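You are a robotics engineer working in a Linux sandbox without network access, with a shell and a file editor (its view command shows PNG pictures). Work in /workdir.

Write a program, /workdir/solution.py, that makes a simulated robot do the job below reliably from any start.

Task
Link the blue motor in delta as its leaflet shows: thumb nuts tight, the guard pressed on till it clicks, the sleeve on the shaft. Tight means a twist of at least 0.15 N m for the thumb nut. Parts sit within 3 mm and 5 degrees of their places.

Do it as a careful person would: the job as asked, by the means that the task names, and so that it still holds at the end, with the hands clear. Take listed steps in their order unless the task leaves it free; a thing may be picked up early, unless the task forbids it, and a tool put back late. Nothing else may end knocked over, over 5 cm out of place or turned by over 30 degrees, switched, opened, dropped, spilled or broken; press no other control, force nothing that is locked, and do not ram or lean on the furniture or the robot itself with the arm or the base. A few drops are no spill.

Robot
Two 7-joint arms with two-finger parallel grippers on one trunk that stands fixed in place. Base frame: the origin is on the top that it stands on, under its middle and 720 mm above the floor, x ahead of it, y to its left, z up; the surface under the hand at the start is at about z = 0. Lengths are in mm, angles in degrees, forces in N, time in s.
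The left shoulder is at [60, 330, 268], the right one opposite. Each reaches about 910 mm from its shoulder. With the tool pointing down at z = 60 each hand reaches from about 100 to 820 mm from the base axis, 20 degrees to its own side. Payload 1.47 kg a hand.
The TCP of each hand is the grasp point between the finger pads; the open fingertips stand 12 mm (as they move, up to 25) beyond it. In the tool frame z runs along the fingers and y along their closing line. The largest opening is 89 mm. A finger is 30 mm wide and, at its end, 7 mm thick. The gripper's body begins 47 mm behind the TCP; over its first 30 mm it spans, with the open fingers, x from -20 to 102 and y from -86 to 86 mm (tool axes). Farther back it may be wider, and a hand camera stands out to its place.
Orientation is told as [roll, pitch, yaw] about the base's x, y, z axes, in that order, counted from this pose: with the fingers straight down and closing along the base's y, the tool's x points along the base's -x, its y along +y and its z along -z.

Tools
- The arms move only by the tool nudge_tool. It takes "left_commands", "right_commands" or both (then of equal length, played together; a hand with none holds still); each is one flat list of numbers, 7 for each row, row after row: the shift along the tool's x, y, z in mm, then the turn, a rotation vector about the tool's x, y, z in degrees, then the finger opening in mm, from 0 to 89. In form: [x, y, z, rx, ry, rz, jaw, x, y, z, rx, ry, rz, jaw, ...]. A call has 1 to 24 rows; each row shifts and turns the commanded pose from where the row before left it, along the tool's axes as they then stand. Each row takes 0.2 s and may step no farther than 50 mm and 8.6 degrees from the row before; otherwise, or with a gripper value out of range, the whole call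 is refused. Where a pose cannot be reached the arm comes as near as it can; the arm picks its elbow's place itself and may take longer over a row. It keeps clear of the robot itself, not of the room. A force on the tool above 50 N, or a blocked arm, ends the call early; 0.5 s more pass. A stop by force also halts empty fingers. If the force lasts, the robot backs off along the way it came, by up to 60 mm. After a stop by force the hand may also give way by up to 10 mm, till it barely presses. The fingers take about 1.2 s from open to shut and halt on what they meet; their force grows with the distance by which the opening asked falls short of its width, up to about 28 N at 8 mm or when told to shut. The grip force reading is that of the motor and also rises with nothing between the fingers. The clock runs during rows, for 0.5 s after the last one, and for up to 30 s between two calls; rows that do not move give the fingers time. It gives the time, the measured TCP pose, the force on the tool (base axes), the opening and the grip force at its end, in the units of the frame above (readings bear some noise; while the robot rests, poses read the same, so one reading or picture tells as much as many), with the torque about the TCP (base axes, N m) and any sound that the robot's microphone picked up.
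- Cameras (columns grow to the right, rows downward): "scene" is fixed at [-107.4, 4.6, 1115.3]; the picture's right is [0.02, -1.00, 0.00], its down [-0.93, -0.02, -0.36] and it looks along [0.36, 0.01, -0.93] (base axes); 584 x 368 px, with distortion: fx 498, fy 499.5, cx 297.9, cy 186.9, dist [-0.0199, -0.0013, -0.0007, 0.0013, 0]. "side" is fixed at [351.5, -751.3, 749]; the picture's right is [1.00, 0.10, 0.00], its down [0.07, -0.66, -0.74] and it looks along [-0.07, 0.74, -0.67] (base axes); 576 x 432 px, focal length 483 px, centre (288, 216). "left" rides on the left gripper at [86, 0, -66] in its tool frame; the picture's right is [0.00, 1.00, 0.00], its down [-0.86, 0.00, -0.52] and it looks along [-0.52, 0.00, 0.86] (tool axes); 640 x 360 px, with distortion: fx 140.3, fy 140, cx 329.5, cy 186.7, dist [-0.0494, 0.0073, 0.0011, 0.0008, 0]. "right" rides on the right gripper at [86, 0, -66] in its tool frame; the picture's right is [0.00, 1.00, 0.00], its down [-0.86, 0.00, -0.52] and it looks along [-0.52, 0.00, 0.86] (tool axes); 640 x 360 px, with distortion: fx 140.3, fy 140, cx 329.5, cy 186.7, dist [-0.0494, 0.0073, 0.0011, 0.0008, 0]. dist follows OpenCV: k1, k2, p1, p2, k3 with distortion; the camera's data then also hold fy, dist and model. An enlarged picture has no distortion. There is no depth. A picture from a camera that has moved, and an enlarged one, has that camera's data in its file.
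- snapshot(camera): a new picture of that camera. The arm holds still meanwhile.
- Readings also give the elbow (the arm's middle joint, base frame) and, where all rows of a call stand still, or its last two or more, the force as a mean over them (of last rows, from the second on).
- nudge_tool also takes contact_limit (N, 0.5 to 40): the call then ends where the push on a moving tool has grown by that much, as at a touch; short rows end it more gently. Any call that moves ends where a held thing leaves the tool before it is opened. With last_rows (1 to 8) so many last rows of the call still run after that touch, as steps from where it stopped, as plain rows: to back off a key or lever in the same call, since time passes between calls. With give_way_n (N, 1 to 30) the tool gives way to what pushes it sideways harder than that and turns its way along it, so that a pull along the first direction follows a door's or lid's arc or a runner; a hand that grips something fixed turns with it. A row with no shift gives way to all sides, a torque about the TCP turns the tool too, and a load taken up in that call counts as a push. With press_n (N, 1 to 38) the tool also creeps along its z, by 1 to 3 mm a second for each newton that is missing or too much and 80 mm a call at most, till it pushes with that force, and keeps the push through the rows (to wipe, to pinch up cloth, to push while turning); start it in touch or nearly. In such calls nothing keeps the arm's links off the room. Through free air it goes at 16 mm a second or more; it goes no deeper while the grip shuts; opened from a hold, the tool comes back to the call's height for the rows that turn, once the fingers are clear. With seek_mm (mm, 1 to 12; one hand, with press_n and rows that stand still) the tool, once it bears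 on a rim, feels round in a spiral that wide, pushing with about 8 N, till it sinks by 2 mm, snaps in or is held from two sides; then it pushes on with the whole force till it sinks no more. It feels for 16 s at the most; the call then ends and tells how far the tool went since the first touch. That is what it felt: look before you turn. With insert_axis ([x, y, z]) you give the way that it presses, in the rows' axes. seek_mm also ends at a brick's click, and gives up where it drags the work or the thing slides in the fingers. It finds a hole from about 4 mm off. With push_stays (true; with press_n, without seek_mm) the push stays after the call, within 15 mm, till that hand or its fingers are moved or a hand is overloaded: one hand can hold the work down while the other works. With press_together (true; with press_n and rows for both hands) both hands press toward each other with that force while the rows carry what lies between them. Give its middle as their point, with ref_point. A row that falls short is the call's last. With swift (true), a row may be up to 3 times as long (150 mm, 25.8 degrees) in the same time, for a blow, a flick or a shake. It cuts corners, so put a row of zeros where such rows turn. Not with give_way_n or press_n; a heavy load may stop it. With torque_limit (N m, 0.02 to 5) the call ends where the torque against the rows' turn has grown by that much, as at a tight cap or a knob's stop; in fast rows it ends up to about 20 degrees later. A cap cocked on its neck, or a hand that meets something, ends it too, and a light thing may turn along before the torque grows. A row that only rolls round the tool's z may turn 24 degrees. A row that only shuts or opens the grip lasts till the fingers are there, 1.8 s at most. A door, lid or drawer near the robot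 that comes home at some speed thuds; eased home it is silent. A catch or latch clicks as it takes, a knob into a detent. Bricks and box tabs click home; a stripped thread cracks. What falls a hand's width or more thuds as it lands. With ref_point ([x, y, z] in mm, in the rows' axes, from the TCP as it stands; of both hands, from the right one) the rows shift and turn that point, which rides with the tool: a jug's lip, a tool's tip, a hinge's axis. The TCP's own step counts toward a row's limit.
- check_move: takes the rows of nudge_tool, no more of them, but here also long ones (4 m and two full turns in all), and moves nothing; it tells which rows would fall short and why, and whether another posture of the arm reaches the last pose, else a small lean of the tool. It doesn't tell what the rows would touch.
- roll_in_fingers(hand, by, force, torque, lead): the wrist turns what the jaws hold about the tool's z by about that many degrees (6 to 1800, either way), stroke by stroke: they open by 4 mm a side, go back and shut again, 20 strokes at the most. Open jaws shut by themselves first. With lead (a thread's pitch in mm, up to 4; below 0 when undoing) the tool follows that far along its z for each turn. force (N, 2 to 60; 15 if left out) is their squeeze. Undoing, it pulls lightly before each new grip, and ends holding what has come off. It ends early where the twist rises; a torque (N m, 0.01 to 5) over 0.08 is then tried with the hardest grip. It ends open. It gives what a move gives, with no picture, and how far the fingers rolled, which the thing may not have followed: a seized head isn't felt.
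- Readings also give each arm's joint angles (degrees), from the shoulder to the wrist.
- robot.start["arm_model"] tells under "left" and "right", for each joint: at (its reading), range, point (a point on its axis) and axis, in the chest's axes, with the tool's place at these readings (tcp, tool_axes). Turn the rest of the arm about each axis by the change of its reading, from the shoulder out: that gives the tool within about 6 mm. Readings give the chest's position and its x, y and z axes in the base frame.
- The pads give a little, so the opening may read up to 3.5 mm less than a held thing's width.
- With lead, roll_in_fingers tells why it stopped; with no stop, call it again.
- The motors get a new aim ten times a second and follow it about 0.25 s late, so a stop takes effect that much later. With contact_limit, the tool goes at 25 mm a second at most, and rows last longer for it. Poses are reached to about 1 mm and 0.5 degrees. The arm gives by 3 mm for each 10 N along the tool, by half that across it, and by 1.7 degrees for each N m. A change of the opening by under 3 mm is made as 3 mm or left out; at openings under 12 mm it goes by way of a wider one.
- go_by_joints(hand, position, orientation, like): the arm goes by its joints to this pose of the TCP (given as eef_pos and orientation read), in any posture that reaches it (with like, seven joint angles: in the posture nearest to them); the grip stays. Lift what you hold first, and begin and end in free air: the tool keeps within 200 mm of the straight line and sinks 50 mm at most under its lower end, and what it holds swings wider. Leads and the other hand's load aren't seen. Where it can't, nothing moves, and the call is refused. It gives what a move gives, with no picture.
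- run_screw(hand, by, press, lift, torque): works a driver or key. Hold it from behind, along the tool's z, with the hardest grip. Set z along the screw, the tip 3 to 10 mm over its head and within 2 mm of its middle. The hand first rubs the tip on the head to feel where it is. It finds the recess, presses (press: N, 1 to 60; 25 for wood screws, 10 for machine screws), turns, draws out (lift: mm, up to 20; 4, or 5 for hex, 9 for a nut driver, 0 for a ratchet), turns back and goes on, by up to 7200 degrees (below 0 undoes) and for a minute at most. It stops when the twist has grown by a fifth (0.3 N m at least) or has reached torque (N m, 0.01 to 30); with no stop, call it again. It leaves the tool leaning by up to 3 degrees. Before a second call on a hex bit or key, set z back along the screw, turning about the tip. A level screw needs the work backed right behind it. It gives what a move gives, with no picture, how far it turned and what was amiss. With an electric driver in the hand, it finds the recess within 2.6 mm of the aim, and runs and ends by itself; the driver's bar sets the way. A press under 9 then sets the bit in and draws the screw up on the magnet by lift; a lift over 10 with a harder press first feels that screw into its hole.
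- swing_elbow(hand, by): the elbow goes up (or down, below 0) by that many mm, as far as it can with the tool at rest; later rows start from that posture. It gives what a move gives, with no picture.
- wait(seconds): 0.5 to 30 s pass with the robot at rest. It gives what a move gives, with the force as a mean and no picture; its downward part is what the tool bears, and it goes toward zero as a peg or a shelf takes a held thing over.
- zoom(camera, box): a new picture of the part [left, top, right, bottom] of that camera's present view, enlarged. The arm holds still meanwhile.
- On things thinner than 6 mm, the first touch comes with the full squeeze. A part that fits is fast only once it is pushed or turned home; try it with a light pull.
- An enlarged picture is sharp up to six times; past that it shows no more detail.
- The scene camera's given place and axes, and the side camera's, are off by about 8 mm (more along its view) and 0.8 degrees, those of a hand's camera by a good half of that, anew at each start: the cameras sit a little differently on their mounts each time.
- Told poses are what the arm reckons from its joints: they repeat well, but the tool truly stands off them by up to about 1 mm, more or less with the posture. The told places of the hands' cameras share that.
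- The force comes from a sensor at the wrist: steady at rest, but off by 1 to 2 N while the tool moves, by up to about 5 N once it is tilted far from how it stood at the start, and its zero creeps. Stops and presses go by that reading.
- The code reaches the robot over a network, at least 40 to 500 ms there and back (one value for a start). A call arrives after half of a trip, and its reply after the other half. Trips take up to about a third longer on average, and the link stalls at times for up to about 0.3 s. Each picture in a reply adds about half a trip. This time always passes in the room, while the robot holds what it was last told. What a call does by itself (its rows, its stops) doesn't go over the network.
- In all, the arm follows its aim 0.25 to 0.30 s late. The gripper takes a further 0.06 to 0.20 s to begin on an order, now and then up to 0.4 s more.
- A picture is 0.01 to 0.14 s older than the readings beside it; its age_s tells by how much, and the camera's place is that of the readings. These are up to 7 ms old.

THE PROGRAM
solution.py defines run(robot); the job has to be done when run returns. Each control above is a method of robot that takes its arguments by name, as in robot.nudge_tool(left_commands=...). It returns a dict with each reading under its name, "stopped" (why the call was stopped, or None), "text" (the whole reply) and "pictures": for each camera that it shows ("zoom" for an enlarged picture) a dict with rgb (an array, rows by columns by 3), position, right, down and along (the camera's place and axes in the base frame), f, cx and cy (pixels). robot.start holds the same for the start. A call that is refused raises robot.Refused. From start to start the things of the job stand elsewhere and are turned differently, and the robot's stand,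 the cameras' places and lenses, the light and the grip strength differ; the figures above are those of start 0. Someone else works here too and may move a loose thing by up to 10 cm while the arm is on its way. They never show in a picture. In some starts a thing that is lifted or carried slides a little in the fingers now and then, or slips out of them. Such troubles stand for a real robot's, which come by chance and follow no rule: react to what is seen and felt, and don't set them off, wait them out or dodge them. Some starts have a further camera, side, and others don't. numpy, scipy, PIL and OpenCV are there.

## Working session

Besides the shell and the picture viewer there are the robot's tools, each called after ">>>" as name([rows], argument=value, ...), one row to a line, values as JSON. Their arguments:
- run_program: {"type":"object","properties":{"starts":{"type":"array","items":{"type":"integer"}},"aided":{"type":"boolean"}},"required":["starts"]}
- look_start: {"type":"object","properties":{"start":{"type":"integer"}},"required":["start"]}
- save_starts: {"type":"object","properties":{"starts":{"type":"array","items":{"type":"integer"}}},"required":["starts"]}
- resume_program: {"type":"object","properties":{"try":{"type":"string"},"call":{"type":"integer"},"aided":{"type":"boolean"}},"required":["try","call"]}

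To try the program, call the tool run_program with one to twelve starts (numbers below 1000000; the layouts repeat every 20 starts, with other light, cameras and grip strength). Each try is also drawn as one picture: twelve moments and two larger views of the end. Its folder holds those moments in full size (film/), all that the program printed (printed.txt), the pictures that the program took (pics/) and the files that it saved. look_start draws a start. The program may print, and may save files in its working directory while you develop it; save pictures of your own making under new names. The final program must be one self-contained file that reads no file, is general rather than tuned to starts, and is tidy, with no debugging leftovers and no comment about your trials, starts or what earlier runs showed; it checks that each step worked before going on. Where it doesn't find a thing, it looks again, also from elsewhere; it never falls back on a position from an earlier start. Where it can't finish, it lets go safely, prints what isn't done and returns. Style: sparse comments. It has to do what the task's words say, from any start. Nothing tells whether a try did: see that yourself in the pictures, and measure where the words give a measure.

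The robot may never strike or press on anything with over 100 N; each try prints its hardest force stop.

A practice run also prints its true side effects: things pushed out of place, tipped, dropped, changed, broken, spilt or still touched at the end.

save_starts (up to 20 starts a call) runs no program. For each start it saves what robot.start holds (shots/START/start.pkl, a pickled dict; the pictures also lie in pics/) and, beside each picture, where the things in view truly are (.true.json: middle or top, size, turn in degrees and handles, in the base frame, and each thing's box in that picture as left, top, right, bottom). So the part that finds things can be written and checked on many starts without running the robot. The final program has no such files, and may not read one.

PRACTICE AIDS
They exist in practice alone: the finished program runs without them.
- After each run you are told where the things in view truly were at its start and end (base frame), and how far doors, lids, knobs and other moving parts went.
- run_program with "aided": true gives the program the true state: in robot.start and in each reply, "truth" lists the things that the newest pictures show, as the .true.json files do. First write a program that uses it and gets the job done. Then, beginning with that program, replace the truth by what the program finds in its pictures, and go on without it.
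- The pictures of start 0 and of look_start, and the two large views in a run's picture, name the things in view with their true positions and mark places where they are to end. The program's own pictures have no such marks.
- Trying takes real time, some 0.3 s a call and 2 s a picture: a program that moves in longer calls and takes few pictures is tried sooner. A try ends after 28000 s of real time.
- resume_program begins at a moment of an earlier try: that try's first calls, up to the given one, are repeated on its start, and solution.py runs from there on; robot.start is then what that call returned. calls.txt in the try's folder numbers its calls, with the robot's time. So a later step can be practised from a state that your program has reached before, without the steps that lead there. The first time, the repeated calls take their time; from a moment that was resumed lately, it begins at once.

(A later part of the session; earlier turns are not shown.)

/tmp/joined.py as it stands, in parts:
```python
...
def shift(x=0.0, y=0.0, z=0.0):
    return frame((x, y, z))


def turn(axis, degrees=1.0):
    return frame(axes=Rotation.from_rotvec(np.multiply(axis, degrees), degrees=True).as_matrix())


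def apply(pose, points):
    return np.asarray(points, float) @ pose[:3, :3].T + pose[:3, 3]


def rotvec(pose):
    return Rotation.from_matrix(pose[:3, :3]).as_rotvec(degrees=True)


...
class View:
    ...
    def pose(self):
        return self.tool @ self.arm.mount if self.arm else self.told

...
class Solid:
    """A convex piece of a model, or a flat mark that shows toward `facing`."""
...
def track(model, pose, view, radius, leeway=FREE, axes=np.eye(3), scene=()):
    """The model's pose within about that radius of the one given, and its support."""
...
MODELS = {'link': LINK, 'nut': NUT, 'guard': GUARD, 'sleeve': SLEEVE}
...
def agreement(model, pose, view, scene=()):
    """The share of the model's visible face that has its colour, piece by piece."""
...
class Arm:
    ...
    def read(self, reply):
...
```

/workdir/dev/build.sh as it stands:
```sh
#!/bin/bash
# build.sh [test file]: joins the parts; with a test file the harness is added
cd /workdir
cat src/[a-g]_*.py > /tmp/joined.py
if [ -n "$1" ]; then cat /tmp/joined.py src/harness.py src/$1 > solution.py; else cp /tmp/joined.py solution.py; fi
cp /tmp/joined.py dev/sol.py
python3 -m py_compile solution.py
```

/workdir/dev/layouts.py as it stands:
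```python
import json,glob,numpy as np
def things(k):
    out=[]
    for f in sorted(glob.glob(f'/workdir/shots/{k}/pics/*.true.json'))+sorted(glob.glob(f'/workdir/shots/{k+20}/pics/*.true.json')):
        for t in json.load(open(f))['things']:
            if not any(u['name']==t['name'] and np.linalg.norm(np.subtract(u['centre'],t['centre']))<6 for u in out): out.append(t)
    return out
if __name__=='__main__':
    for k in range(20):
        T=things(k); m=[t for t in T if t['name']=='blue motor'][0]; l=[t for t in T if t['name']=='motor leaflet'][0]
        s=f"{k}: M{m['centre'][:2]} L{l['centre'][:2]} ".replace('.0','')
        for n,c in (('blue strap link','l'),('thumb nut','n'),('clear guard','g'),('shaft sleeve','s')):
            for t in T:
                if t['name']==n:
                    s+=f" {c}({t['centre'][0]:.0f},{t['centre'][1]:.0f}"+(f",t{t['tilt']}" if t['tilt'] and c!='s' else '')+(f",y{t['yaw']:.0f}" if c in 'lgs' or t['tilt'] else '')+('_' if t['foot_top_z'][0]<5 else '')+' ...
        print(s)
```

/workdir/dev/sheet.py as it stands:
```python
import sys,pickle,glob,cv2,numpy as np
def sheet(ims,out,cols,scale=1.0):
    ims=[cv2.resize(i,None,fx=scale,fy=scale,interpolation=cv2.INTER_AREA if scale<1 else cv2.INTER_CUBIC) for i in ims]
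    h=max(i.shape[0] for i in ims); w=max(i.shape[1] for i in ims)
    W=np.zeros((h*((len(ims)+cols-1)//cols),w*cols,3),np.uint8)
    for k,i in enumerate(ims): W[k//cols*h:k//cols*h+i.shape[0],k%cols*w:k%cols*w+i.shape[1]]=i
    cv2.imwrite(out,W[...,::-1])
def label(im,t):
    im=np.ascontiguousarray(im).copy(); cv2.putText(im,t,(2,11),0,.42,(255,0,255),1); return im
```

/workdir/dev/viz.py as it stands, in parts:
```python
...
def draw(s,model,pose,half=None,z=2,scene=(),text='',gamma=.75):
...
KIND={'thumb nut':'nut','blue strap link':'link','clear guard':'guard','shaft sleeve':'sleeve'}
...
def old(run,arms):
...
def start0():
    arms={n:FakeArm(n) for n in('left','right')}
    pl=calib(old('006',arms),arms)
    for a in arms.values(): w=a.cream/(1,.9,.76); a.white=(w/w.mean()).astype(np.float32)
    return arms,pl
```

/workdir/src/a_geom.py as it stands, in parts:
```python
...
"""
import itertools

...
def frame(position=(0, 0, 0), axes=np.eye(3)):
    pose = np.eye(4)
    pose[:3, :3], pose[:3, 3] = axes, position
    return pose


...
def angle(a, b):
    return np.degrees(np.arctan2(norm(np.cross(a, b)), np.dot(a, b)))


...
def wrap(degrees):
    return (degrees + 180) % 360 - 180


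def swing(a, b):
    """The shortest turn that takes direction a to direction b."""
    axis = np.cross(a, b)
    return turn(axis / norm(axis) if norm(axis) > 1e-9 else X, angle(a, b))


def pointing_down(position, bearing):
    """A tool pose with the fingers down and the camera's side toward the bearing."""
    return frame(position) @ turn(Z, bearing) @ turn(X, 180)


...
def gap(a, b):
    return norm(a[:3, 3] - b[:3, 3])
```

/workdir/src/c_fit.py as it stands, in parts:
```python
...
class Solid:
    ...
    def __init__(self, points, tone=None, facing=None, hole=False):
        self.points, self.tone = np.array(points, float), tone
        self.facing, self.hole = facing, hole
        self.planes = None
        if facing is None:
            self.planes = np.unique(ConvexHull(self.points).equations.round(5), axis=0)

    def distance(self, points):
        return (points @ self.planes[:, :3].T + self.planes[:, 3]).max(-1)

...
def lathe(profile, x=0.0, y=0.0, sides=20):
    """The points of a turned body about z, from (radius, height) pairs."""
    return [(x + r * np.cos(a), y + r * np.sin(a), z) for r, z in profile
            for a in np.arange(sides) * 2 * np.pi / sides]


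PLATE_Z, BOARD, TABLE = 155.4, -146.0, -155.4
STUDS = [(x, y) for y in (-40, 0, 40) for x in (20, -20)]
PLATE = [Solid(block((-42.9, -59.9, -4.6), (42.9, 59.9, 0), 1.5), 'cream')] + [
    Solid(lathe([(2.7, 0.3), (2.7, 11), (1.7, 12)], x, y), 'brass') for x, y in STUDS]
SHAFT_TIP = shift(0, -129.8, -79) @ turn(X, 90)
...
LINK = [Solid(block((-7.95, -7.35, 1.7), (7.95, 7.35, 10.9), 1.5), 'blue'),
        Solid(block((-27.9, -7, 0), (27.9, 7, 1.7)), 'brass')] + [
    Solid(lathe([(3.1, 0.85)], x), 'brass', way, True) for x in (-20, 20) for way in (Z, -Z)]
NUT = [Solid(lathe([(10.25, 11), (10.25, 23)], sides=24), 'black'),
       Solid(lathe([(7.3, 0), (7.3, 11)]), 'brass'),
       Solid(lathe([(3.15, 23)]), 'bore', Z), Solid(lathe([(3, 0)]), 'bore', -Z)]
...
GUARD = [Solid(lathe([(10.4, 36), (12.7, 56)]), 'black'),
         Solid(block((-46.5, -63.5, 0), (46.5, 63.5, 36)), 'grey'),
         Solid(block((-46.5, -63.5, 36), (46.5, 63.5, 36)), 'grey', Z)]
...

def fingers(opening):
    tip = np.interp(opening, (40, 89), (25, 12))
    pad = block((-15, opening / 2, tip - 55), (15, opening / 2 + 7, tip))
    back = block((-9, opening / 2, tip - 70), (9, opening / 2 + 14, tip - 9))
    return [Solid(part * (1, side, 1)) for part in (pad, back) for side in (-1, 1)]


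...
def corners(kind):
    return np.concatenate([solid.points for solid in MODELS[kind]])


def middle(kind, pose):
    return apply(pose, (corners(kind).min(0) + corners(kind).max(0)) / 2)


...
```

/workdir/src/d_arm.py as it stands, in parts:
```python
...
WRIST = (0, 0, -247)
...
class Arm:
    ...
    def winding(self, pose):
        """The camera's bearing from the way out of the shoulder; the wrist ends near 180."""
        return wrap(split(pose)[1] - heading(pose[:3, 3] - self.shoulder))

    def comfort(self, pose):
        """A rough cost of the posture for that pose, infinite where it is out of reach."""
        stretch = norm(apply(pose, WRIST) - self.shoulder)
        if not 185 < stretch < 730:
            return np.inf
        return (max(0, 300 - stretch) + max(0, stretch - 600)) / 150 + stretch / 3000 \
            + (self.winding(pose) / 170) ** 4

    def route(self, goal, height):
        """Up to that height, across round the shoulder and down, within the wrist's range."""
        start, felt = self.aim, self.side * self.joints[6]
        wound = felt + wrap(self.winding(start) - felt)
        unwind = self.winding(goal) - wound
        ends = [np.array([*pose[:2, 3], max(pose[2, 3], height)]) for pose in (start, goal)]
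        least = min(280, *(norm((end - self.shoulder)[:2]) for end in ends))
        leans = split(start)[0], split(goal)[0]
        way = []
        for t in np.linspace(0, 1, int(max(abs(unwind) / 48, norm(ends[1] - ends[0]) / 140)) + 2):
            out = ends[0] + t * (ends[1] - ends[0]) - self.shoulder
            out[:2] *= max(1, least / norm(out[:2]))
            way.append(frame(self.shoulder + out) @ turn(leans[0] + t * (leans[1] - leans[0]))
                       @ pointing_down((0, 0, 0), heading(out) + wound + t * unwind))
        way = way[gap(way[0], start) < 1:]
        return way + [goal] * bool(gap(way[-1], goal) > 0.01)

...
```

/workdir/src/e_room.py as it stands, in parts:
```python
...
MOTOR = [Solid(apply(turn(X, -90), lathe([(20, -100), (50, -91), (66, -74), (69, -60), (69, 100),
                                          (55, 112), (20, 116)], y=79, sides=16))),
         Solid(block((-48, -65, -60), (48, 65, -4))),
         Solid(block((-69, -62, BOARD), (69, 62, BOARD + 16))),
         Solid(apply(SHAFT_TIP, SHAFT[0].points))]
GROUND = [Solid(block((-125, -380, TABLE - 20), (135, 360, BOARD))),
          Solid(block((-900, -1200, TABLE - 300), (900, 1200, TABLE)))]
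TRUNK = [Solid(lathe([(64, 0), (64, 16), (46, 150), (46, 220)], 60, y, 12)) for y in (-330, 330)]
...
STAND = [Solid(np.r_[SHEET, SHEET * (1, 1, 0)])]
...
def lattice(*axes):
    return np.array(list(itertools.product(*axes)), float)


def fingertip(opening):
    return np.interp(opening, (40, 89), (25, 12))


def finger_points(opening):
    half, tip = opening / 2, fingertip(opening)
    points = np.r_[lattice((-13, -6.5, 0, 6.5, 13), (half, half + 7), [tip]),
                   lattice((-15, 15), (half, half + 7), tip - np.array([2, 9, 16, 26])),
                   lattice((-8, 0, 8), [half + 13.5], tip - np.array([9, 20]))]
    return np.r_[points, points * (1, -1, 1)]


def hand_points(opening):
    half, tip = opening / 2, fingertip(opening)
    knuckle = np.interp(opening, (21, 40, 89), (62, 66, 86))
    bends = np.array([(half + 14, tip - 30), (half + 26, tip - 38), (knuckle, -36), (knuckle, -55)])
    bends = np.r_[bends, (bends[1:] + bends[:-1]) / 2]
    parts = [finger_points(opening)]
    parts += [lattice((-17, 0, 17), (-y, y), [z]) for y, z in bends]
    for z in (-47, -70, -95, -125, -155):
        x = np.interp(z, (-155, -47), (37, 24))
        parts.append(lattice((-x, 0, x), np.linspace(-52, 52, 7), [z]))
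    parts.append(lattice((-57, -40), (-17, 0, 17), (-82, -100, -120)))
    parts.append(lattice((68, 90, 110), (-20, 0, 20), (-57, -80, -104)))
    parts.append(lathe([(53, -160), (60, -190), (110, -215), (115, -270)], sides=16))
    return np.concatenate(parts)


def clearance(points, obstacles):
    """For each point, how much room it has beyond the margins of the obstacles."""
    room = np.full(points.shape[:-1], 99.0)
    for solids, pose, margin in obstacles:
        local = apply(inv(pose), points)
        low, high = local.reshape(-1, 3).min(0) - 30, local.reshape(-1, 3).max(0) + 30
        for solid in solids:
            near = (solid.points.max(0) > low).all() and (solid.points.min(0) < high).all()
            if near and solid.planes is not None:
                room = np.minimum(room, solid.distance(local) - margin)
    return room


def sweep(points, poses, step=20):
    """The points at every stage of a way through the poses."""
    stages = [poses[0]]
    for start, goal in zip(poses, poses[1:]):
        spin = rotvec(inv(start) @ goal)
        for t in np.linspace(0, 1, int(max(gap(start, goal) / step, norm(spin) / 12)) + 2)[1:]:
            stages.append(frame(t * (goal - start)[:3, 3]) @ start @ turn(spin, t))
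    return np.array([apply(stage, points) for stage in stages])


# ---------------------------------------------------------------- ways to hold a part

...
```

View /tmp/a.png

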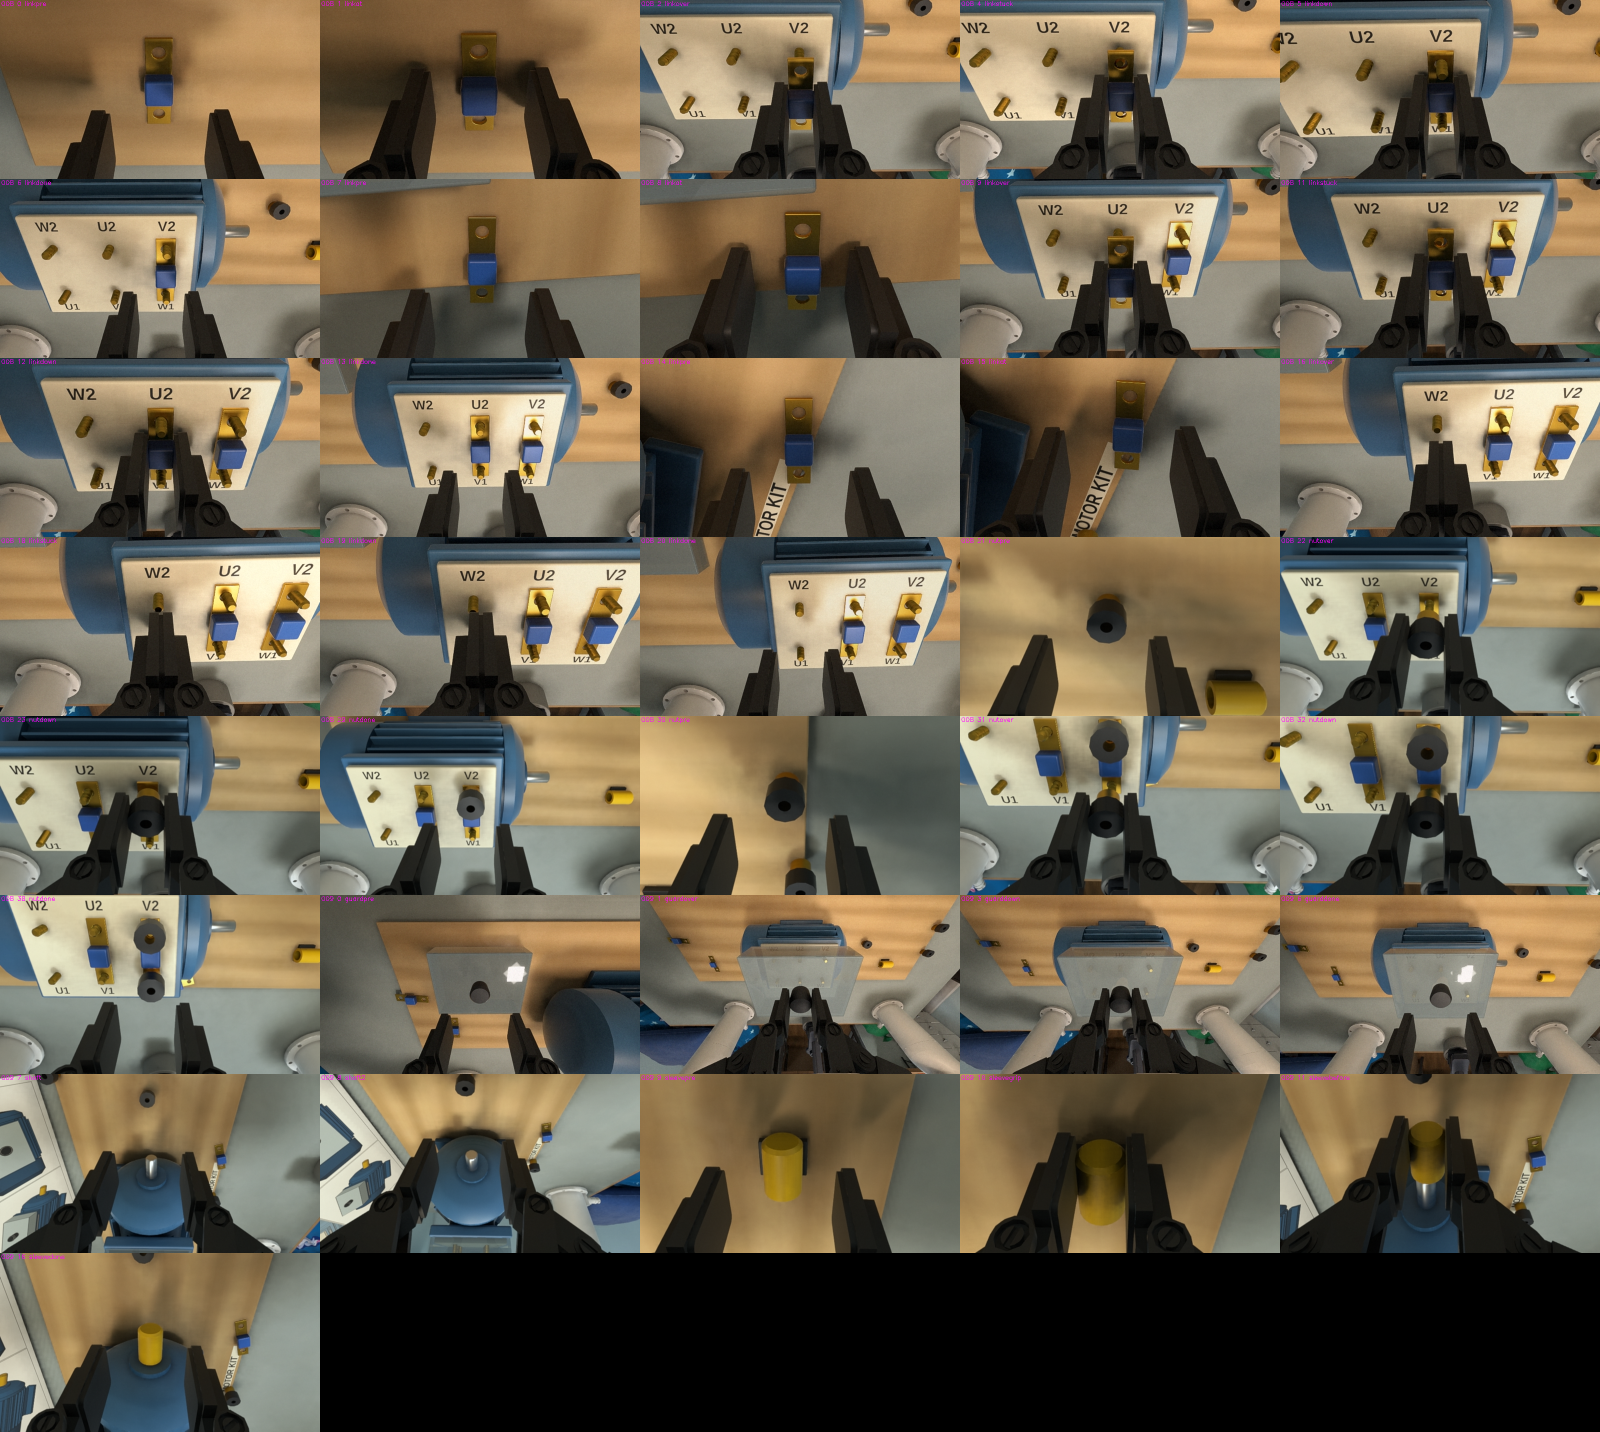

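```bash
cd /workdir && cat > /tmp/x.py <<'E'
exec(open('/workdir/dev/viz.py').read())
import time
arms,pl=start0()
S={(run,s['n']):s for run in('008','009') for s in old(run,arms)}
rng=np.random.default_rng(0); ims=[]
def moved(model,pose): return [Solid(apply(pose,s.points),s.tone,None if s.facing is None else pose[:3,:3]@s.facing,s.hole) for s in model]
def held(key,kind,H,lee):
    s=S[key]; v=s['view']; out=[]
    for k in range(5):
        G=shift(*(rng.uniform(-4,4,3)*(1,0,1)*(k>0)))@H@turn(Y,rng.uniform(-8,8)*(k>0))
        P,su=track(MODELS[kind],s['tool']@G,v,8,lee,s['tool'][:3,:3]); h=inv(s['tool'])@P
        out.append([*h[:3,3],*rotvec(h@inv(H)),su,agreement(MODELS[kind],P,v)])
        if k==0: ims.append(draw(s,MODELS[kind],P,100 if kind!='guard' else 170,2 if kind!='guard' else 1,text=f'{key}',gamma=.6))
    print(key,kind); print(np.array(out))
    return h
D=turn(X,180)
for k in(2,4,9,11): held(('008',k),'link',shift(0,0,28)@D,(6,.3,6,.5,10,1))
for k in(22,23,31,32): held(('008',k),'nut',shift(0,0,35)@D,(6,.3,6,.5,10,.5))
for k in(1,3): held(('009',k),'guard',shift(0,0,66)@D,(6,.3,6,.5,10,10))
for k in(10,11): held(('009',k),'sleeve',shift(-27,0,22)@turn(Y,90),(6,.3,6,.5,10,1))
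sheet(ims,'/tmp/a.png',4)
E
python3 /tmp/x.py
```

```text
('008', 2) link
[[-0.97  0.03 29.06 -0.01 -0.53  0.08  0.89  0.89]
 [-0.97  0.02 29.06 -0.   -0.54  0.08  0.88  0.89]
 [ 3.26 -0.03 25.59  0.    6.26 -0.09  0.62  0.89]
 [-0.9   0.02 28.99 -0.01 -0.45  0.08  0.88  0.89]
 [-0.76  0.03 28.85 -0.01 -0.38  0.08  0.87  0.89]]
('008', 4) link
[[-0.81  0.04 28.88 -0.01 -0.51  0.06  0.88  0.85]
 [-2.21  0.01 29.88  0.01 -3.67  0.07  0.76  0.84]
 [-0.83  0.04 28.9  -0.01 -0.52  0.06  0.88  0.85]
 [-0.89  0.05 28.97 -0.01 -0.57  0.05  0.88  0.85]
 [-1.03  0.04 29.11 -0.01 -0.65  0.06  0.87  0.85]]
('008', 9) link
[[-0.93  0.02 29.34 -0.   -0.49  0.05  0.89  0.98]
 [-0.87  0.03 29.27 -0.   -0.45  0.04  0.89  0.98]
 [-1.13  0.02 29.56 -0.   -0.62  0.05  0.89  0.98]
 [-0.69  0.03 29.1  -0.   -0.3   0.04  0.88  0.98]
 [-2.41  0.02 30.43 -0.01 -0.06  0.08  0.7   1.  ]]
('008', 11) link
[[-0.97  0.03 29.28 -0.   -0.24  0.03  0.88  0.97]
 [-0.98  0.04 29.28 -0.01 -0.28  0.03  0.87  0.97]
 [-1.12  0.03 29.44  0.01 -0.39  0.04  0.86  0.97]
 [-0.98  0.03 29.28 -0.   -0.24  0.03  0.88  0.97]
 [-0.77  0.71 29.05  0.01 -0.11 -0.77  0.68  0.96]]
('008', 22) nut
[[ 1.66 -0.11 35.63 -0.03  0.6   0.    0.92  1.  ]
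 [ 1.6  -0.1  35.63 -0.03  0.38  0.    0.92  1.  ]
 [ 1.46 -0.11 35.78 -0.03  0.39  0.    0.92  1.  ]
 [ 1.42 -0.11 35.83 -0.03  0.41  0.    0.92  1.  ]
 [ 1.48 -0.11 35.79 -0.03  0.5   0.    0.92  1.  ]]
('008', 23) nut
[[ 2.3  -0.08 35.62 -0.03  1.26  0.    0.9   1.  ]
 [ 2.28 -0.09 35.57 -0.04  0.95  0.01  0.9   1.  ]
 [ 2.16 -0.12 35.91 -0.03  1.71 -0.    0.89  1.  ]
 [ 2.28 -0.08 35.65 -0.03  1.26  0.    0.9   1.  ]
 [ 2.28 -0.09 35.74 -0.03  1.59  0.    0.89  1.  ]]
('008', 31) nut
[[ 1.54 -0.1  35.49 -0.04  0.5   0.    0.93  1.  ]
 [ 1.37 -0.11 35.75 -0.04  0.78 -0.    0.93  1.  ]
 [ 1.42 -0.11 35.61 -0.04  0.51  0.    0.93  1.  ]
 [ 1.67 -0.09 35.37 -0.04  0.53  0.    0.93  1.  ]
 [ 1.49 -0.1  35.59 -0.04  0.64 -0.    0.93  1.  ]]
('008', 32) nut
[[ 1.84 -0.07 35.29 -0.05  0.83  0.    0.89  1.  ]
 [ 1.95 -0.07 35.1  -0.06  0.56  0.01  0.89  1.  ]
 [ 2.06 -0.09 35.11 -0.05  0.99 -0.    0.89  1.  ]
 [ 1.75 -0.09 35.32 -0.05  0.6   0.01  0.89  1.  ]
 [ 1.91 -0.06 35.35 -0.05  1.28 -0.02  0.89  1.  ]]
('009', 1) guard
[[-0.   -0.01 69.72 -0.01 -0.8   0.08  0.85  1.  ]
 [ 2.64 -0.31 69.03  0.26 -2.45  1.09  0.52  0.98]
 [-1.5  -4.22 60.25  0.16 -6.24  0.58  0.42  0.97]
 [-0.01 -0.02 69.71 -0.01 -0.82  0.08  0.85  1.  ]
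 [-0.01 -0.02 69.71 -0.01 -0.83  0.08  0.85  1.  ]]
('009', 3) guard
[[-0.45 -0.12 69.67  0.09 -0.48  0.31  0.79  1.  ]
 [ 5.77 -2.37 65.94  0.36 -2.    0.5   0.53  0.97]
 [ 2.32 -1.86 67.2  -0.1   0.57 -0.19  0.62  1.  ]
 [-0.11 -0.1  69.62  0.08 -0.93  0.01  0.8   1.  ]
 [-0.45 -0.11 69.69  0.09 -0.43  0.28  0.79  1.  ]]
('009', 10) sleeve
[[-26.04  -0.12  20.47  -0.01  -0.62   0.2    0.87   1.  ]
 [-29.4   -0.7   21.59   0.03  -9.81  -0.32   0.57   1.  ]
 [-25.87  -0.12  20.39  -0.    -0.25   0.18   0.86   1.  ]
 [-26.44  -0.15  20.63  -0.01  -1.55   0.23   0.89   1.  ]
 [-25.4   -0.08  20.22  -0.01   1.03   0.15   0.86   1.  ]]
('009', 11) sleeve
[[-26.46  -0.05  21.14   0.01   1.09  -0.05   0.77   1.  ]
 [-27.08  -0.02  21.31   0.04  -0.66  -0.12   0.76   1.  ]
 [-26.64  -0.06  21.24   0.01   0.72  -0.05   0.76   1.  ]
 [-25.4   -0.02  20.63   0.     3.08  -0.03   0.79   1.  ]
 [-25.35  -0.03  20.67  -0.01   3.38  -0.01   0.77   1.  ]]
```

View /tmp/a.png

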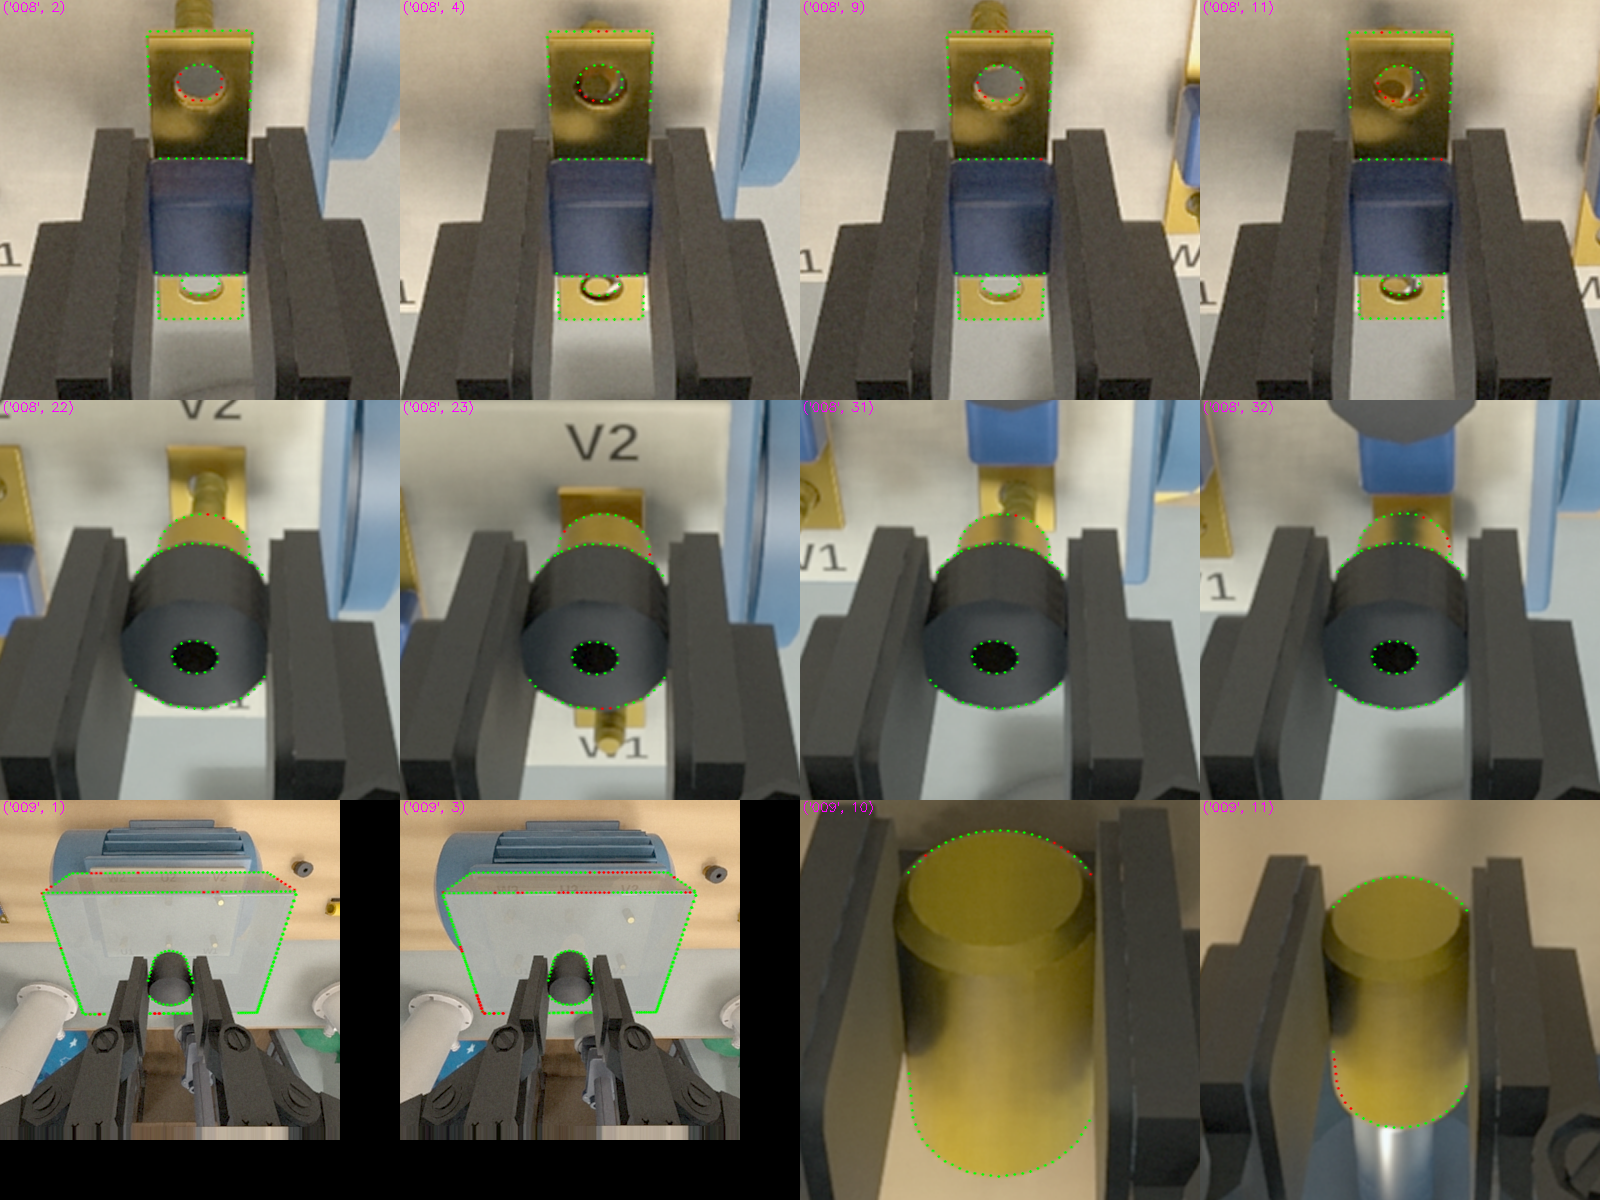

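```bash
cd /workdir && python3 - <<'E'
import re
s=open('src/e_room.py').read()
head=s[:s.index('def hand_points')]
new='''def hand_points(opening):
    half, tip = opening / 2, fingertip(opening)
    knuckle = np.interp(opening, (21, 40, 89), (62, 66, 86))
    bends = np.array([(half + 14, tip - 30), (half + 26, tip - 38), (knuckle, -36), (knuckle, -55)])
    bends = np.r_[bends, (bends[1:] + bends[:-1]) / 2]
    parts = [lattice((-17, 0, 17), (-y, y), [z]) for y, z in bends]
    for z in (-47, -70, -95, -125, -155):
        x = np.interp(z, (-155, -47), (37, 24))
        parts.append(lattice((-x, 0, x), np.linspace(-52, 52, 7), [z]))
    parts.append(lattice((-57, -40), (-17, 0, 17), (-82, -100, -120)))
    parts.append(lattice((68, 90, 110), (-20, 0, 20), (-57, -80, -104)))
    parts.append(lathe([(53, -160), (60, -190), (110, -215), (115, -270)], sides=16))
    return np.concatenate(parts)


def clearance(points, obstacles):
    """For each point, how much room it has beyond the margins of the obstacles."""
    room = np.full(points.shape[:-1], 40.0)
    for solids, pose, margin in obstacles:
        local = apply(inv(pose), points)
        for solid in solids:
            near = (np.abs(local - solid.middle) < solid.half + 40 + margin).all(-1)
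            if solid.planes is not None and near.any():
                room[near] = np.minimum(room[near], solid.distance(local[near]) - margin)
    return room


def sweep(points, poses, step=20):
    """The points at every stage of a way through the poses."""
    stages = [poses[0]]
    for start, goal in zip(poses, poses[1:]):
        spin = rotvec(inv(start) @ goal)
        for t in np.linspace(0, 1, int(max(gap(start, goal) / step, norm(spin) / 12)) + 2)[1:]:
            stages.append(frame(t * (goal - start)[:3, 3]) @ start @ turn(spin, t))
    return np.array([apply(stage, points) for stage in stages])


def crowding(arm, way, opening, obstacles):
    """The cost of how near the hand and forearm come to things on that way."""
    room = clearance(sweep(hand_points(opening), way, 25), obstacles).min()
    wrist = apply(way[0], WRIST)
    forearm = wrist + np.outer((0.2, 0.4, 0.6), arm.shoulder + 200 * Z - wrist)
    if room < 4 or clearance(forearm - 35 * Z, obstacles).min() < 25:
        return np.inf
    return max(0, 18 - room) ** 2 / 150


# ---------------------------------------------------------------- ways to hold a part

class Hold:
    """Two faces to close on: their normal, their distance, and points midway between them."""

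    def __init__(self, axis, width, patch, depth, price=0.0):
        self.axis, self.width, self.patch = axis, width, patch
        self.depth, self.price, self.opening = depth, price, width + 10


FACE = np.linspace(-6, 6, 5)
HOLDS = {'link': [Hold(Y, 14.8, lattice(FACE, [0], np.linspace(3.5, 9.5, 4)), 4),
                  Hold(X, 16, lattice([0], FACE, np.linspace(4.5, 9.5, 4)), 3.5, 0.2),
                  Hold(X, 56, lattice([0], np.linspace(-6, 6, 9), [0.85]), 5, 0.8)],
         'nut': [Hold(Y, 20.5, lattice([0], [0], np.linspace(12, 22, 9)), 6)],
         'sleeve': [Hold(Y, 21.8, lattice([0], [0], np.linspace(4, 26, 9)), 5)],
         'guard': [Hold(Y, 25.7, lattice([0], [0], np.linspace(47, 56, 5)), 10.5)]}
# The angles from upright at which a part may be let go: the work left then, and the longest drop.
RELEASES = {'link': {0: (1, 5), 20: (1.4, 4), 40: (1.9, 3), 90: (4, 2)},
            'nut': {0: (1, 2), 90: (3, 3), 180: (6, 1)},
            'sleeve': {90: (1, 2), 0: (3, 1)},
            'guard': {0: (1, 2)}}
LEANS_SEATED = {'link': 37, 'nut': 42, 'sleeve': 37, 'guard': 8}


class Part:
    def __init__(self, kind, pose):
        self.kind, self.pose, self.model = kind, pose, MODELS[kind]
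        self.failures = 0

    @property
    def centre(self):
        return middle(self.kind, self.pose)


class Grasp:
    """A tool pose round a part; `held` is the part's pose in the tool once the jaws are shut."""

    def __init__(self, arm, part, hold, tool):
        self.arm, self.part, self.hold, self.tool = arm, part, hold, tool
        self.kind, self.held = part.kind, self.settled(tool)
        back = Z - tool[:3, 2]
        self.hover = frame(back / norm(back) * 60) @ tool

    def settled(self, tool):
        held = inv(tool) @ self.part.pose
        centre, up = apply(held, self.hold.patch.mean(0)), held[:3, 2]
        if self.kind == 'link':
            across = held[:3, :3] @ self.hold.axis
            axes = (swing(across, Y * np.sign(across[1])) @ held)[:3, :3]
        elif self.kind == 'guard':
            axes = (swing(up, up * (1, 0, 1)) @ held)[:3, :3]
        else:
            axes = turn(Y, np.degrees(np.arctan2(up[0], up[2])))[:3, :3]
        return frame(centre * (1, 0, 1), axes) @ frame(-self.hold.patch.mean(0))


def hand_axes(part, hold):
    """Tool orientations that close along the hold's axis, each with how far it is askew."""
    axes = part.pose[:3, :3]
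    level = np.cross(axes[:, 2], Z)
    if part.kind == 'link':
        closing = [axes @ hold.axis]
    elif norm(level) > 0.5:
        closing = [level / norm(level)]
    else:
        closing = [axes @ apply(turn(Z, yaw), Y) for yaw in range(0, 180, 15)]
    for true, skew in itertools.product(closing, (0, -10, 10)):
        if abs(true[2]) > 0.6 or skew and part.kind == 'guard':
            continue
        way = apply(turn(np.cross(true, Z), skew), true)
        down = way * way[2] - Z
        downs = [apply(turn(way, lean), down) for lean in
                 (0, -12, 12, -24, 24, -35, 35, -45, 45, -52, 52, -58, 58)]
        square = way * (way @ axes[:, 2]) - axes[:, 2]
        if 2 < angle(square, down) < 55:
            downs.append(square)
        for down, y in itertools.product(downs, (way, -way)):
            z = down / norm(down)
            yield np.c_[np.cross(y, z), y, z], abs(skew)


def place_pads(part, hold, axes, obstacles):
    """The tool pose with these axes whose pads cover the hold best, and its cost."""
    tip = fingertip(hold.width)
    offsets = lattice((0, -4, 4, -8, 8, -12, 12), [0], tip - hold.depth + np.arange(-1.5, 4, 1.5))
    origins = apply(part.pose, hold.patch.mean(0)) - offsets @ axes.T
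    patch = (apply(part.pose, hold.patch) - origins[:, None]) @ axes
    inside = np.minimum(14.5 - np.abs(patch[..., 0]), tip - patch[..., 2])
    cover = np.clip(inside / 2.5, 0, 1).mean(1)
    points = np.r_[finger_points(hold.opening), finger_points(hold.width + 2)] @ axes.T
    points = origins[:, None] + points
    room = clearance(points, obstacles).min(1)
    if part.kind == 'link' and hold is HOLDS['link'][1]:
        room = np.minimum(room, clearance(points, [(LINK[1:2], part.pose, -0.3)]).min(1))
    costs = 3 * (1 - cover) + 0.25 * np.maximum(0, 2.5 - room) + 0.004 * np.abs(offsets[:, 0]) \\
        + 0.03 * np.abs(offsets[:, 2] - tip + hold.depth)
    costs[(room < 0.9) | (cover < 0.45)] = np.inf
    return frame(origins[costs.argmin()], axes), costs.min()


def releases(grasp):
    """Ways to let the part go on a floor at z = 0, cheapest first, as (cost, tool pose)."""
    found, held = [], grasp.held
    pitch = np.degrees(np.arctan2(held[0, 2], -held[2, 2]))
    for lean, (left, drop) in RELEASES[grasp.kind].items():
        if lean and grasp.kind == 'link' and grasp.hold is HOLDS['link'][0]:
            continue
        for signed in {lean, wrap(-lean)}:
            tool = pointing_down((0, 0, 0), 0) @ turn(Y, pitch + signed)
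            tool = shift(z=-apply(tool @ held, corners(grasp.kind))[:, 2].min()) @ tool
            lift = max(0, 1 - apply(tool, finger_points(grasp.hold.opening))[:, 2].min())
            body = apply(tool, hand_points(grasp.hold.opening))[:, 2].min() + lift
            if tool[2, 2] < -0.48 and lift <= drop and body > 8:
                found.append((left + 0.1 * lift + 0.3 * (1 + tool[2, 2]), shift(z=lift) @ tool))
    return sorted(found, key=lambda way: way[0])


def seatings(grasp, seat, obstacles):
    """Tool poses that bring the held part to its seat, cheapest first, as (cost, tool pose)."""
    if grasp.kind == 'link' and grasp.hold is not HOLDS['link'][0]:
        return []
    found, opening = [], grasp.hold.width + 7
    for yaw in range(0, 360, 30 if grasp.kind == 'nut' else 180):
        tool = seat @ turn(Z, yaw) @ inv(grasp.held)
        lean = angle(tool[:3, 2], -Z)
        if lean > LEANS_SEATED[grasp.kind]:
            continue
        way = [tool, frame(seat[:3, 2] * 35) @ tool]
        cost = grasp.arm.comfort(tool) + lean / 90 + crowding(grasp.arm, way, opening, obstacles)
        if cost < np.inf and clearance(apply(tool, finger_points(opening)), obstacles).min() > 0.5:
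            found.append((cost, tool))
    return sorted(found, key=lambda way: way[0])


def grasps(arms, parts, seat, obstacles_for):
    """All workable grasps of these parts, cheapest first."""
    queue, count = [], itertools.count()
    for part in parts:
        for hold in HOLDS[part.kind]:
            for (axes, skew), arm in itertools.product(hand_axes(part, hold), arms):
                cost = arm.comfort(frame(part.centre - 20 * axes[:, 2], axes)) + hold.price \\
                    + skew / 14 + angle(axes[:, 2], -Z) / 60 + part.failures
                if cost < np.inf:
                    queue.append((cost, next(count), 'pads', (arm, part, hold, axes)))
    heapq.heapify(queue)
    while queue:
        cost, _, stage, item = heapq.heappop(queue)
        if stage == 'pads':
            arm, part, hold, axes = item
            obstacles = obstacles_for(part)
            tool, extra = place_pads(part, hold, axes, obstacles)
            stage, item = 'outcome', Grasp(arm, part, hold, tool)
            if extra < np.inf:
                way = [tool, item.hover, shift(z=100) @ item.hover]
                extra += crowding(arm, way, hold.opening, obstacles)
        elif stage == 'outcome':
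            stage, ways = 'ready', seatings(item, seat, obstacles_for(item.part))
            ways += [(left + 1.5, tool) for left, tool in releases(item)]
            extra = min((way[0] for way in ways), default=np.inf)
        else:
            item.cost = cost
            yield item
            continue
        if extra < np.inf:
            heapq.heappush(queue, (cost + extra, next(count), stage, item))


'''
open('src/e_room.py','w').write(head+new)
s=open('src/a_geom.py').read()
s=s.replace('import itertools','import heapq\nimport itertools')
open('src/a_geom.py','w').write(s)
s=open('src/c_fit.py').read()
s=s.replace('''        self.planes = None
        if facing is None:''','''        self.half = np.ptp(self.points, axis=0) / 2
        self.middle, self.planes = self.points.min(0) + self.half, None
        if facing is None:''')
s=s.replace('''    def distance(self, points):''','''    def moved(self, pose):
        facing = None if self.facing is None else pose[:3, :3] @ self.facing
        return Solid(apply(pose, self.points), self.tone, facing, self.hole)

    def distance(self, points):''')
s=s.replace('''def fingers(opening):
    tip = np.interp(opening, (40, 89), (25, 12))''','''def fingertip(opening):
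    return np.interp(opening, (40, 89), (25, 12))


def fingers(opening):
    tip = fingertip(opening)''')
open('src/c_fit.py','w').write(s)
s=open('src/e_room.py').read()
s=s.replace('''def fingertip(opening):
    return np.interp(opening, (40, 89), (25, 12))


''','')
open('src/e_room.py','w').write(s)
s=open('src/d_arm.py').read()
s=s.replace("way = way[gap(way[0], start) < 1:]","way = way[int(gap(way[0], start) < 1):]")
open('src/d_arm.py','w').write(s)
E
cp solution.py /tmp/keep_solution.py; dev/build.sh t_collect.py
cat > dev/plan.py <<'E'
exec(open('/workdir/dev/viz.py').read())
import time
from layouts import things
class PArm(Arm):
    def __init__(s,name): s.name=name; s.side=1 if name=='left' else -1; s.shoulder=np.array([60,330*s.side,268.])
arms=[PArm('left'),PArm('right')]
def poses(t,M):
    """candidate poses from truth (sign of tilt guessed from the board)"""
    kind=KIND[t['name']]; c=np.array(t['centre']); tilt=t['tilt']; out=[]
    if kind=='link':
        R0=turn(Z,t['yaw']+90)
        Rs=[R0] if tilt==0 else [turn(Z,t['yaw']+90)@turn(X,s) for s in(90,-90)] if tilt==90 else [R0@turn(Y,s*tilt) for s in (1,-1)]
    elif kind=='guard': Rs=[turn(Z,t['yaw']+90)]
    elif kind=='sleeve': Rs=[turn(Z,t['yaw'])@turn(Y,-90)]
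    else: Rs=[turn(X,tilt)] if tilt!=90 else [turn(Z,t['yaw'])@turn(Y,s) for s in (90,-90)]
    for R in Rs:
        P=frame(c)@R@frame(-middle(kind,np.eye(4))); low=apply(P,corners(kind))[:,2].min()
        floor=0 if t['foot_top_z'][0]<5 else 9.4
        P=shift(z=floor-low+(.4 if kind=='sleeve' else 0))@P
        out.append(P)
    if kind=='link' and 0<tilt<90:
        out=[max(out,key=lambda P:clearance(apply(P,corners(kind)),[(GROUND,M,0)]).min())]
    return out
def layout(k):
    T=things(k); m=[t for t in T if t['name']=='blue motor'][0]; l=[t for t in T if t['name']=='motor leaflet'][0]
    M=shift(m['centre'][0],m['centre'][1]+8,PLATE_Z); L=shift(l['centre'][0]-96,l['centre'][1],0)
    return M,L,[(KIND[t['name']],poses(t,M),t) for t in T if t['name'] in KIND]
LINKS=[s.moved(shift(0,y,0)) for y in(-40,0,40) for s in LINK]
NUTS=[s.moved(shift(x,y,1.6)) for x,y in STUDS for s in NUT]
if __name__=='__main__':
  for k in ([int(a) for a in sys.argv[1:]] or range(20)):
    M,L,items=layout(k); parts=[Part(kind,P[0]) for kind,P,t in items]
    for (kind,Ps,t),part in zip(items,parts):
        mounted={'link':LINKS[:4]+LINKS[8:],'nut':LINKS+NUTS[:8]+NUTS[12:],'guard':LINKS+NUTS,'sleeve':[s.moved(shift(z=-5.8)) for s in GUARD]}[kind]
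        seat=M@{'link':shift(),'nut':shift(20,0,6),'guard':shift(z=-5.8),'sleeve':SHAFT_TIP@shift(z=-28.3)}[kind]
        def obs(p): return [(MOTOR,M,0),(GROUND,M,4.2*(kind=='sleeve')),(PLATE[:1]+mounted,M,0),(TRUNK,np.eye(4),5),(STAND,L,5)]+[(q.model,q.pose,1) for q in parts if q is not p and (q.kind in('guard','sleeve') or kind in('link','nut'))]
        for P in Ps:
            part.pose=P; t0=time.time(); g=next(grasps(arms,[part],seat,obs),None); dt=time.time()-t0
            if g is None: print(k,kind,t['centre'],t['tilt'],'NONE',round(dt,1)); continue
            S=seatings(g,seat,obs(part)); R=releases(g)
            if g.cost>1.5 or len(sys.argv)>1:
                print(k,kind,(np.array(t['centre'])-M[:3,3])[:2].round(),t['tilt'],g.arm.name[0],'hold',HOLDS[kind].index(g.hold),'cost %.1f'%g.cost,'z',g.tool[:3,2],'wind %d'%g.arm.winding(g.tool),'pad',apply(g.held,g.hold.patch.mean(0))[::2].round(1),'seat' ,[round(c,1) for c,_ in S[:1]],'rel',[round(c,1) for c,_ in R[:2]],'%.1fs'%dt)
E
cd dev && time python3 plan.py 0
```

```text
Traceback (most recent call last):
  File "/workdir/dev/plan.py", line 38, in <module>
    part.pose=P; t0=time.time(); g=next(grasps(arms,[part],seat,obs),None); dt=time.time()-t0
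                                   ~~~~^^^^^^^^^^^^^^^^^^^^^^^^^^^^^^^^^^^
  File "/workdir/dev/sol.py", line 862, in grasps
    stage, item = 'outcome', Grasp(arm, part, hold, tool)
                             ~~~~~^^^^^^^^^^^^^^^^^^^^^^^
  File "/workdir/dev/sol.py", line 750, in __init__
    self.kind, self.held = part.kind, self.settled(tool)
                                      ~~~~~~~~~~~~^^^^^^
  File "/workdir/dev/sol.py", line 757, in settled
    if self.kind == 'link':
       ^^^^^^^^^
AttributeError: 'Grasp' object has no attribute 'kind'

real	0m0.603s
user	0m0.646s
sys	0m0.077s
```

```bash
cd /workdir && python3 - <<'E'
s=open('src/e_room.py').read()
s=s.replace('''        self.kind, self.held = part.kind, self.settled(tool)
''','''        self.kind = part.kind
        self.held = self.settled(tool)
''')
open('src/e_room.py','w').write(s)
E
dev/build.sh t_collect.py; cd dev && time python3 plan.py 0
```

```text
0 link [-117.  -78.] 0 l hold 1 cost 4.0 z [ 0.2   0.06 -0.98] wind -99 pad [ 4.  21.5] seat [] rel [np.float64(1.0), np.float64(1.4)] 4.3s
0 link [ 17. 344.] 0 l hold 0 cost 0.7 z [ 0.  0. -1.] wind 72 pad [ 0.  19.5] seat [np.float64(0.1)] rel [np.float64(1.0)] 0.2s
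0 link [-57. 275.] 0 l hold 0 cost 1.1 z [ 0.  0. -1.] wind -1 pad [ 0.  19.5] seat [np.float64(0.1)] rel [np.float64(1.0)] 0.3s
0 sleeve [ -57. -272.] 90 l hold 0 cost 2.7 z [ 0.  0. -1.] wind -24 pad [-0.  21.5] seat [] rel [np.float64(1.0)] 0.4s
0 nut [-121.   21.] 0 r hold 0 cost 0.7 z [ 0.  0. -1.] wind 112 pad [ 0.  17.5] seat [np.float64(0.2)] rel [np.float64(1.0)] 3.7s
0 nut [  48. -368.] 0 r hold 0 cost 0.3 z [ 0.  0. -1.] wind -3 pad [ 0.  17.5] seat [np.float64(0.2)] rel [np.float64(1.0)] 1.6s
0 nut [ 150. -388.] 0 r hold 0 cost 0.4 z [ 0.  0. -1.] wind -15 pad [ 0.  17.5] seat [np.float64(0.2)] rel [np.float64(1.0)] 1.4s
0 nut [ 130. -216.] 0 r hold 0 cost 0.4 z [ 0.  0. -1.] wind 37 pad [-0.  17.5] seat [np.float64(0.2)] rel [np.float64(1.0)] 1.4s
0 nut [   7. -188.] 0 l hold 0 cost 0.4 z [ 0.  0. -1.] wind -3 pad [ 0.  17.5] seat [np.float64(0.1)] rel [np.float64(1.0)] 1.9s
0 nut [ -20. -377.] 0 r hold 0 cost 0.5 z [ 0.  0. -1.] wind -2 pad [ 0.  17.5] seat [np.float64(0.2)] rel [np.float64(1.0)] 2.3s
0 guard [ 57. 225.] 0 l hold 0 cost 0.3 z [ 0.  0. -1.] wind -22 pad [ 0.  14.5] seat [np.float64(0.1)] rel [np.float64(1.0)] 0.3s
real	0m18.848s
user	0m18.817s
sys	0m0.121s
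```

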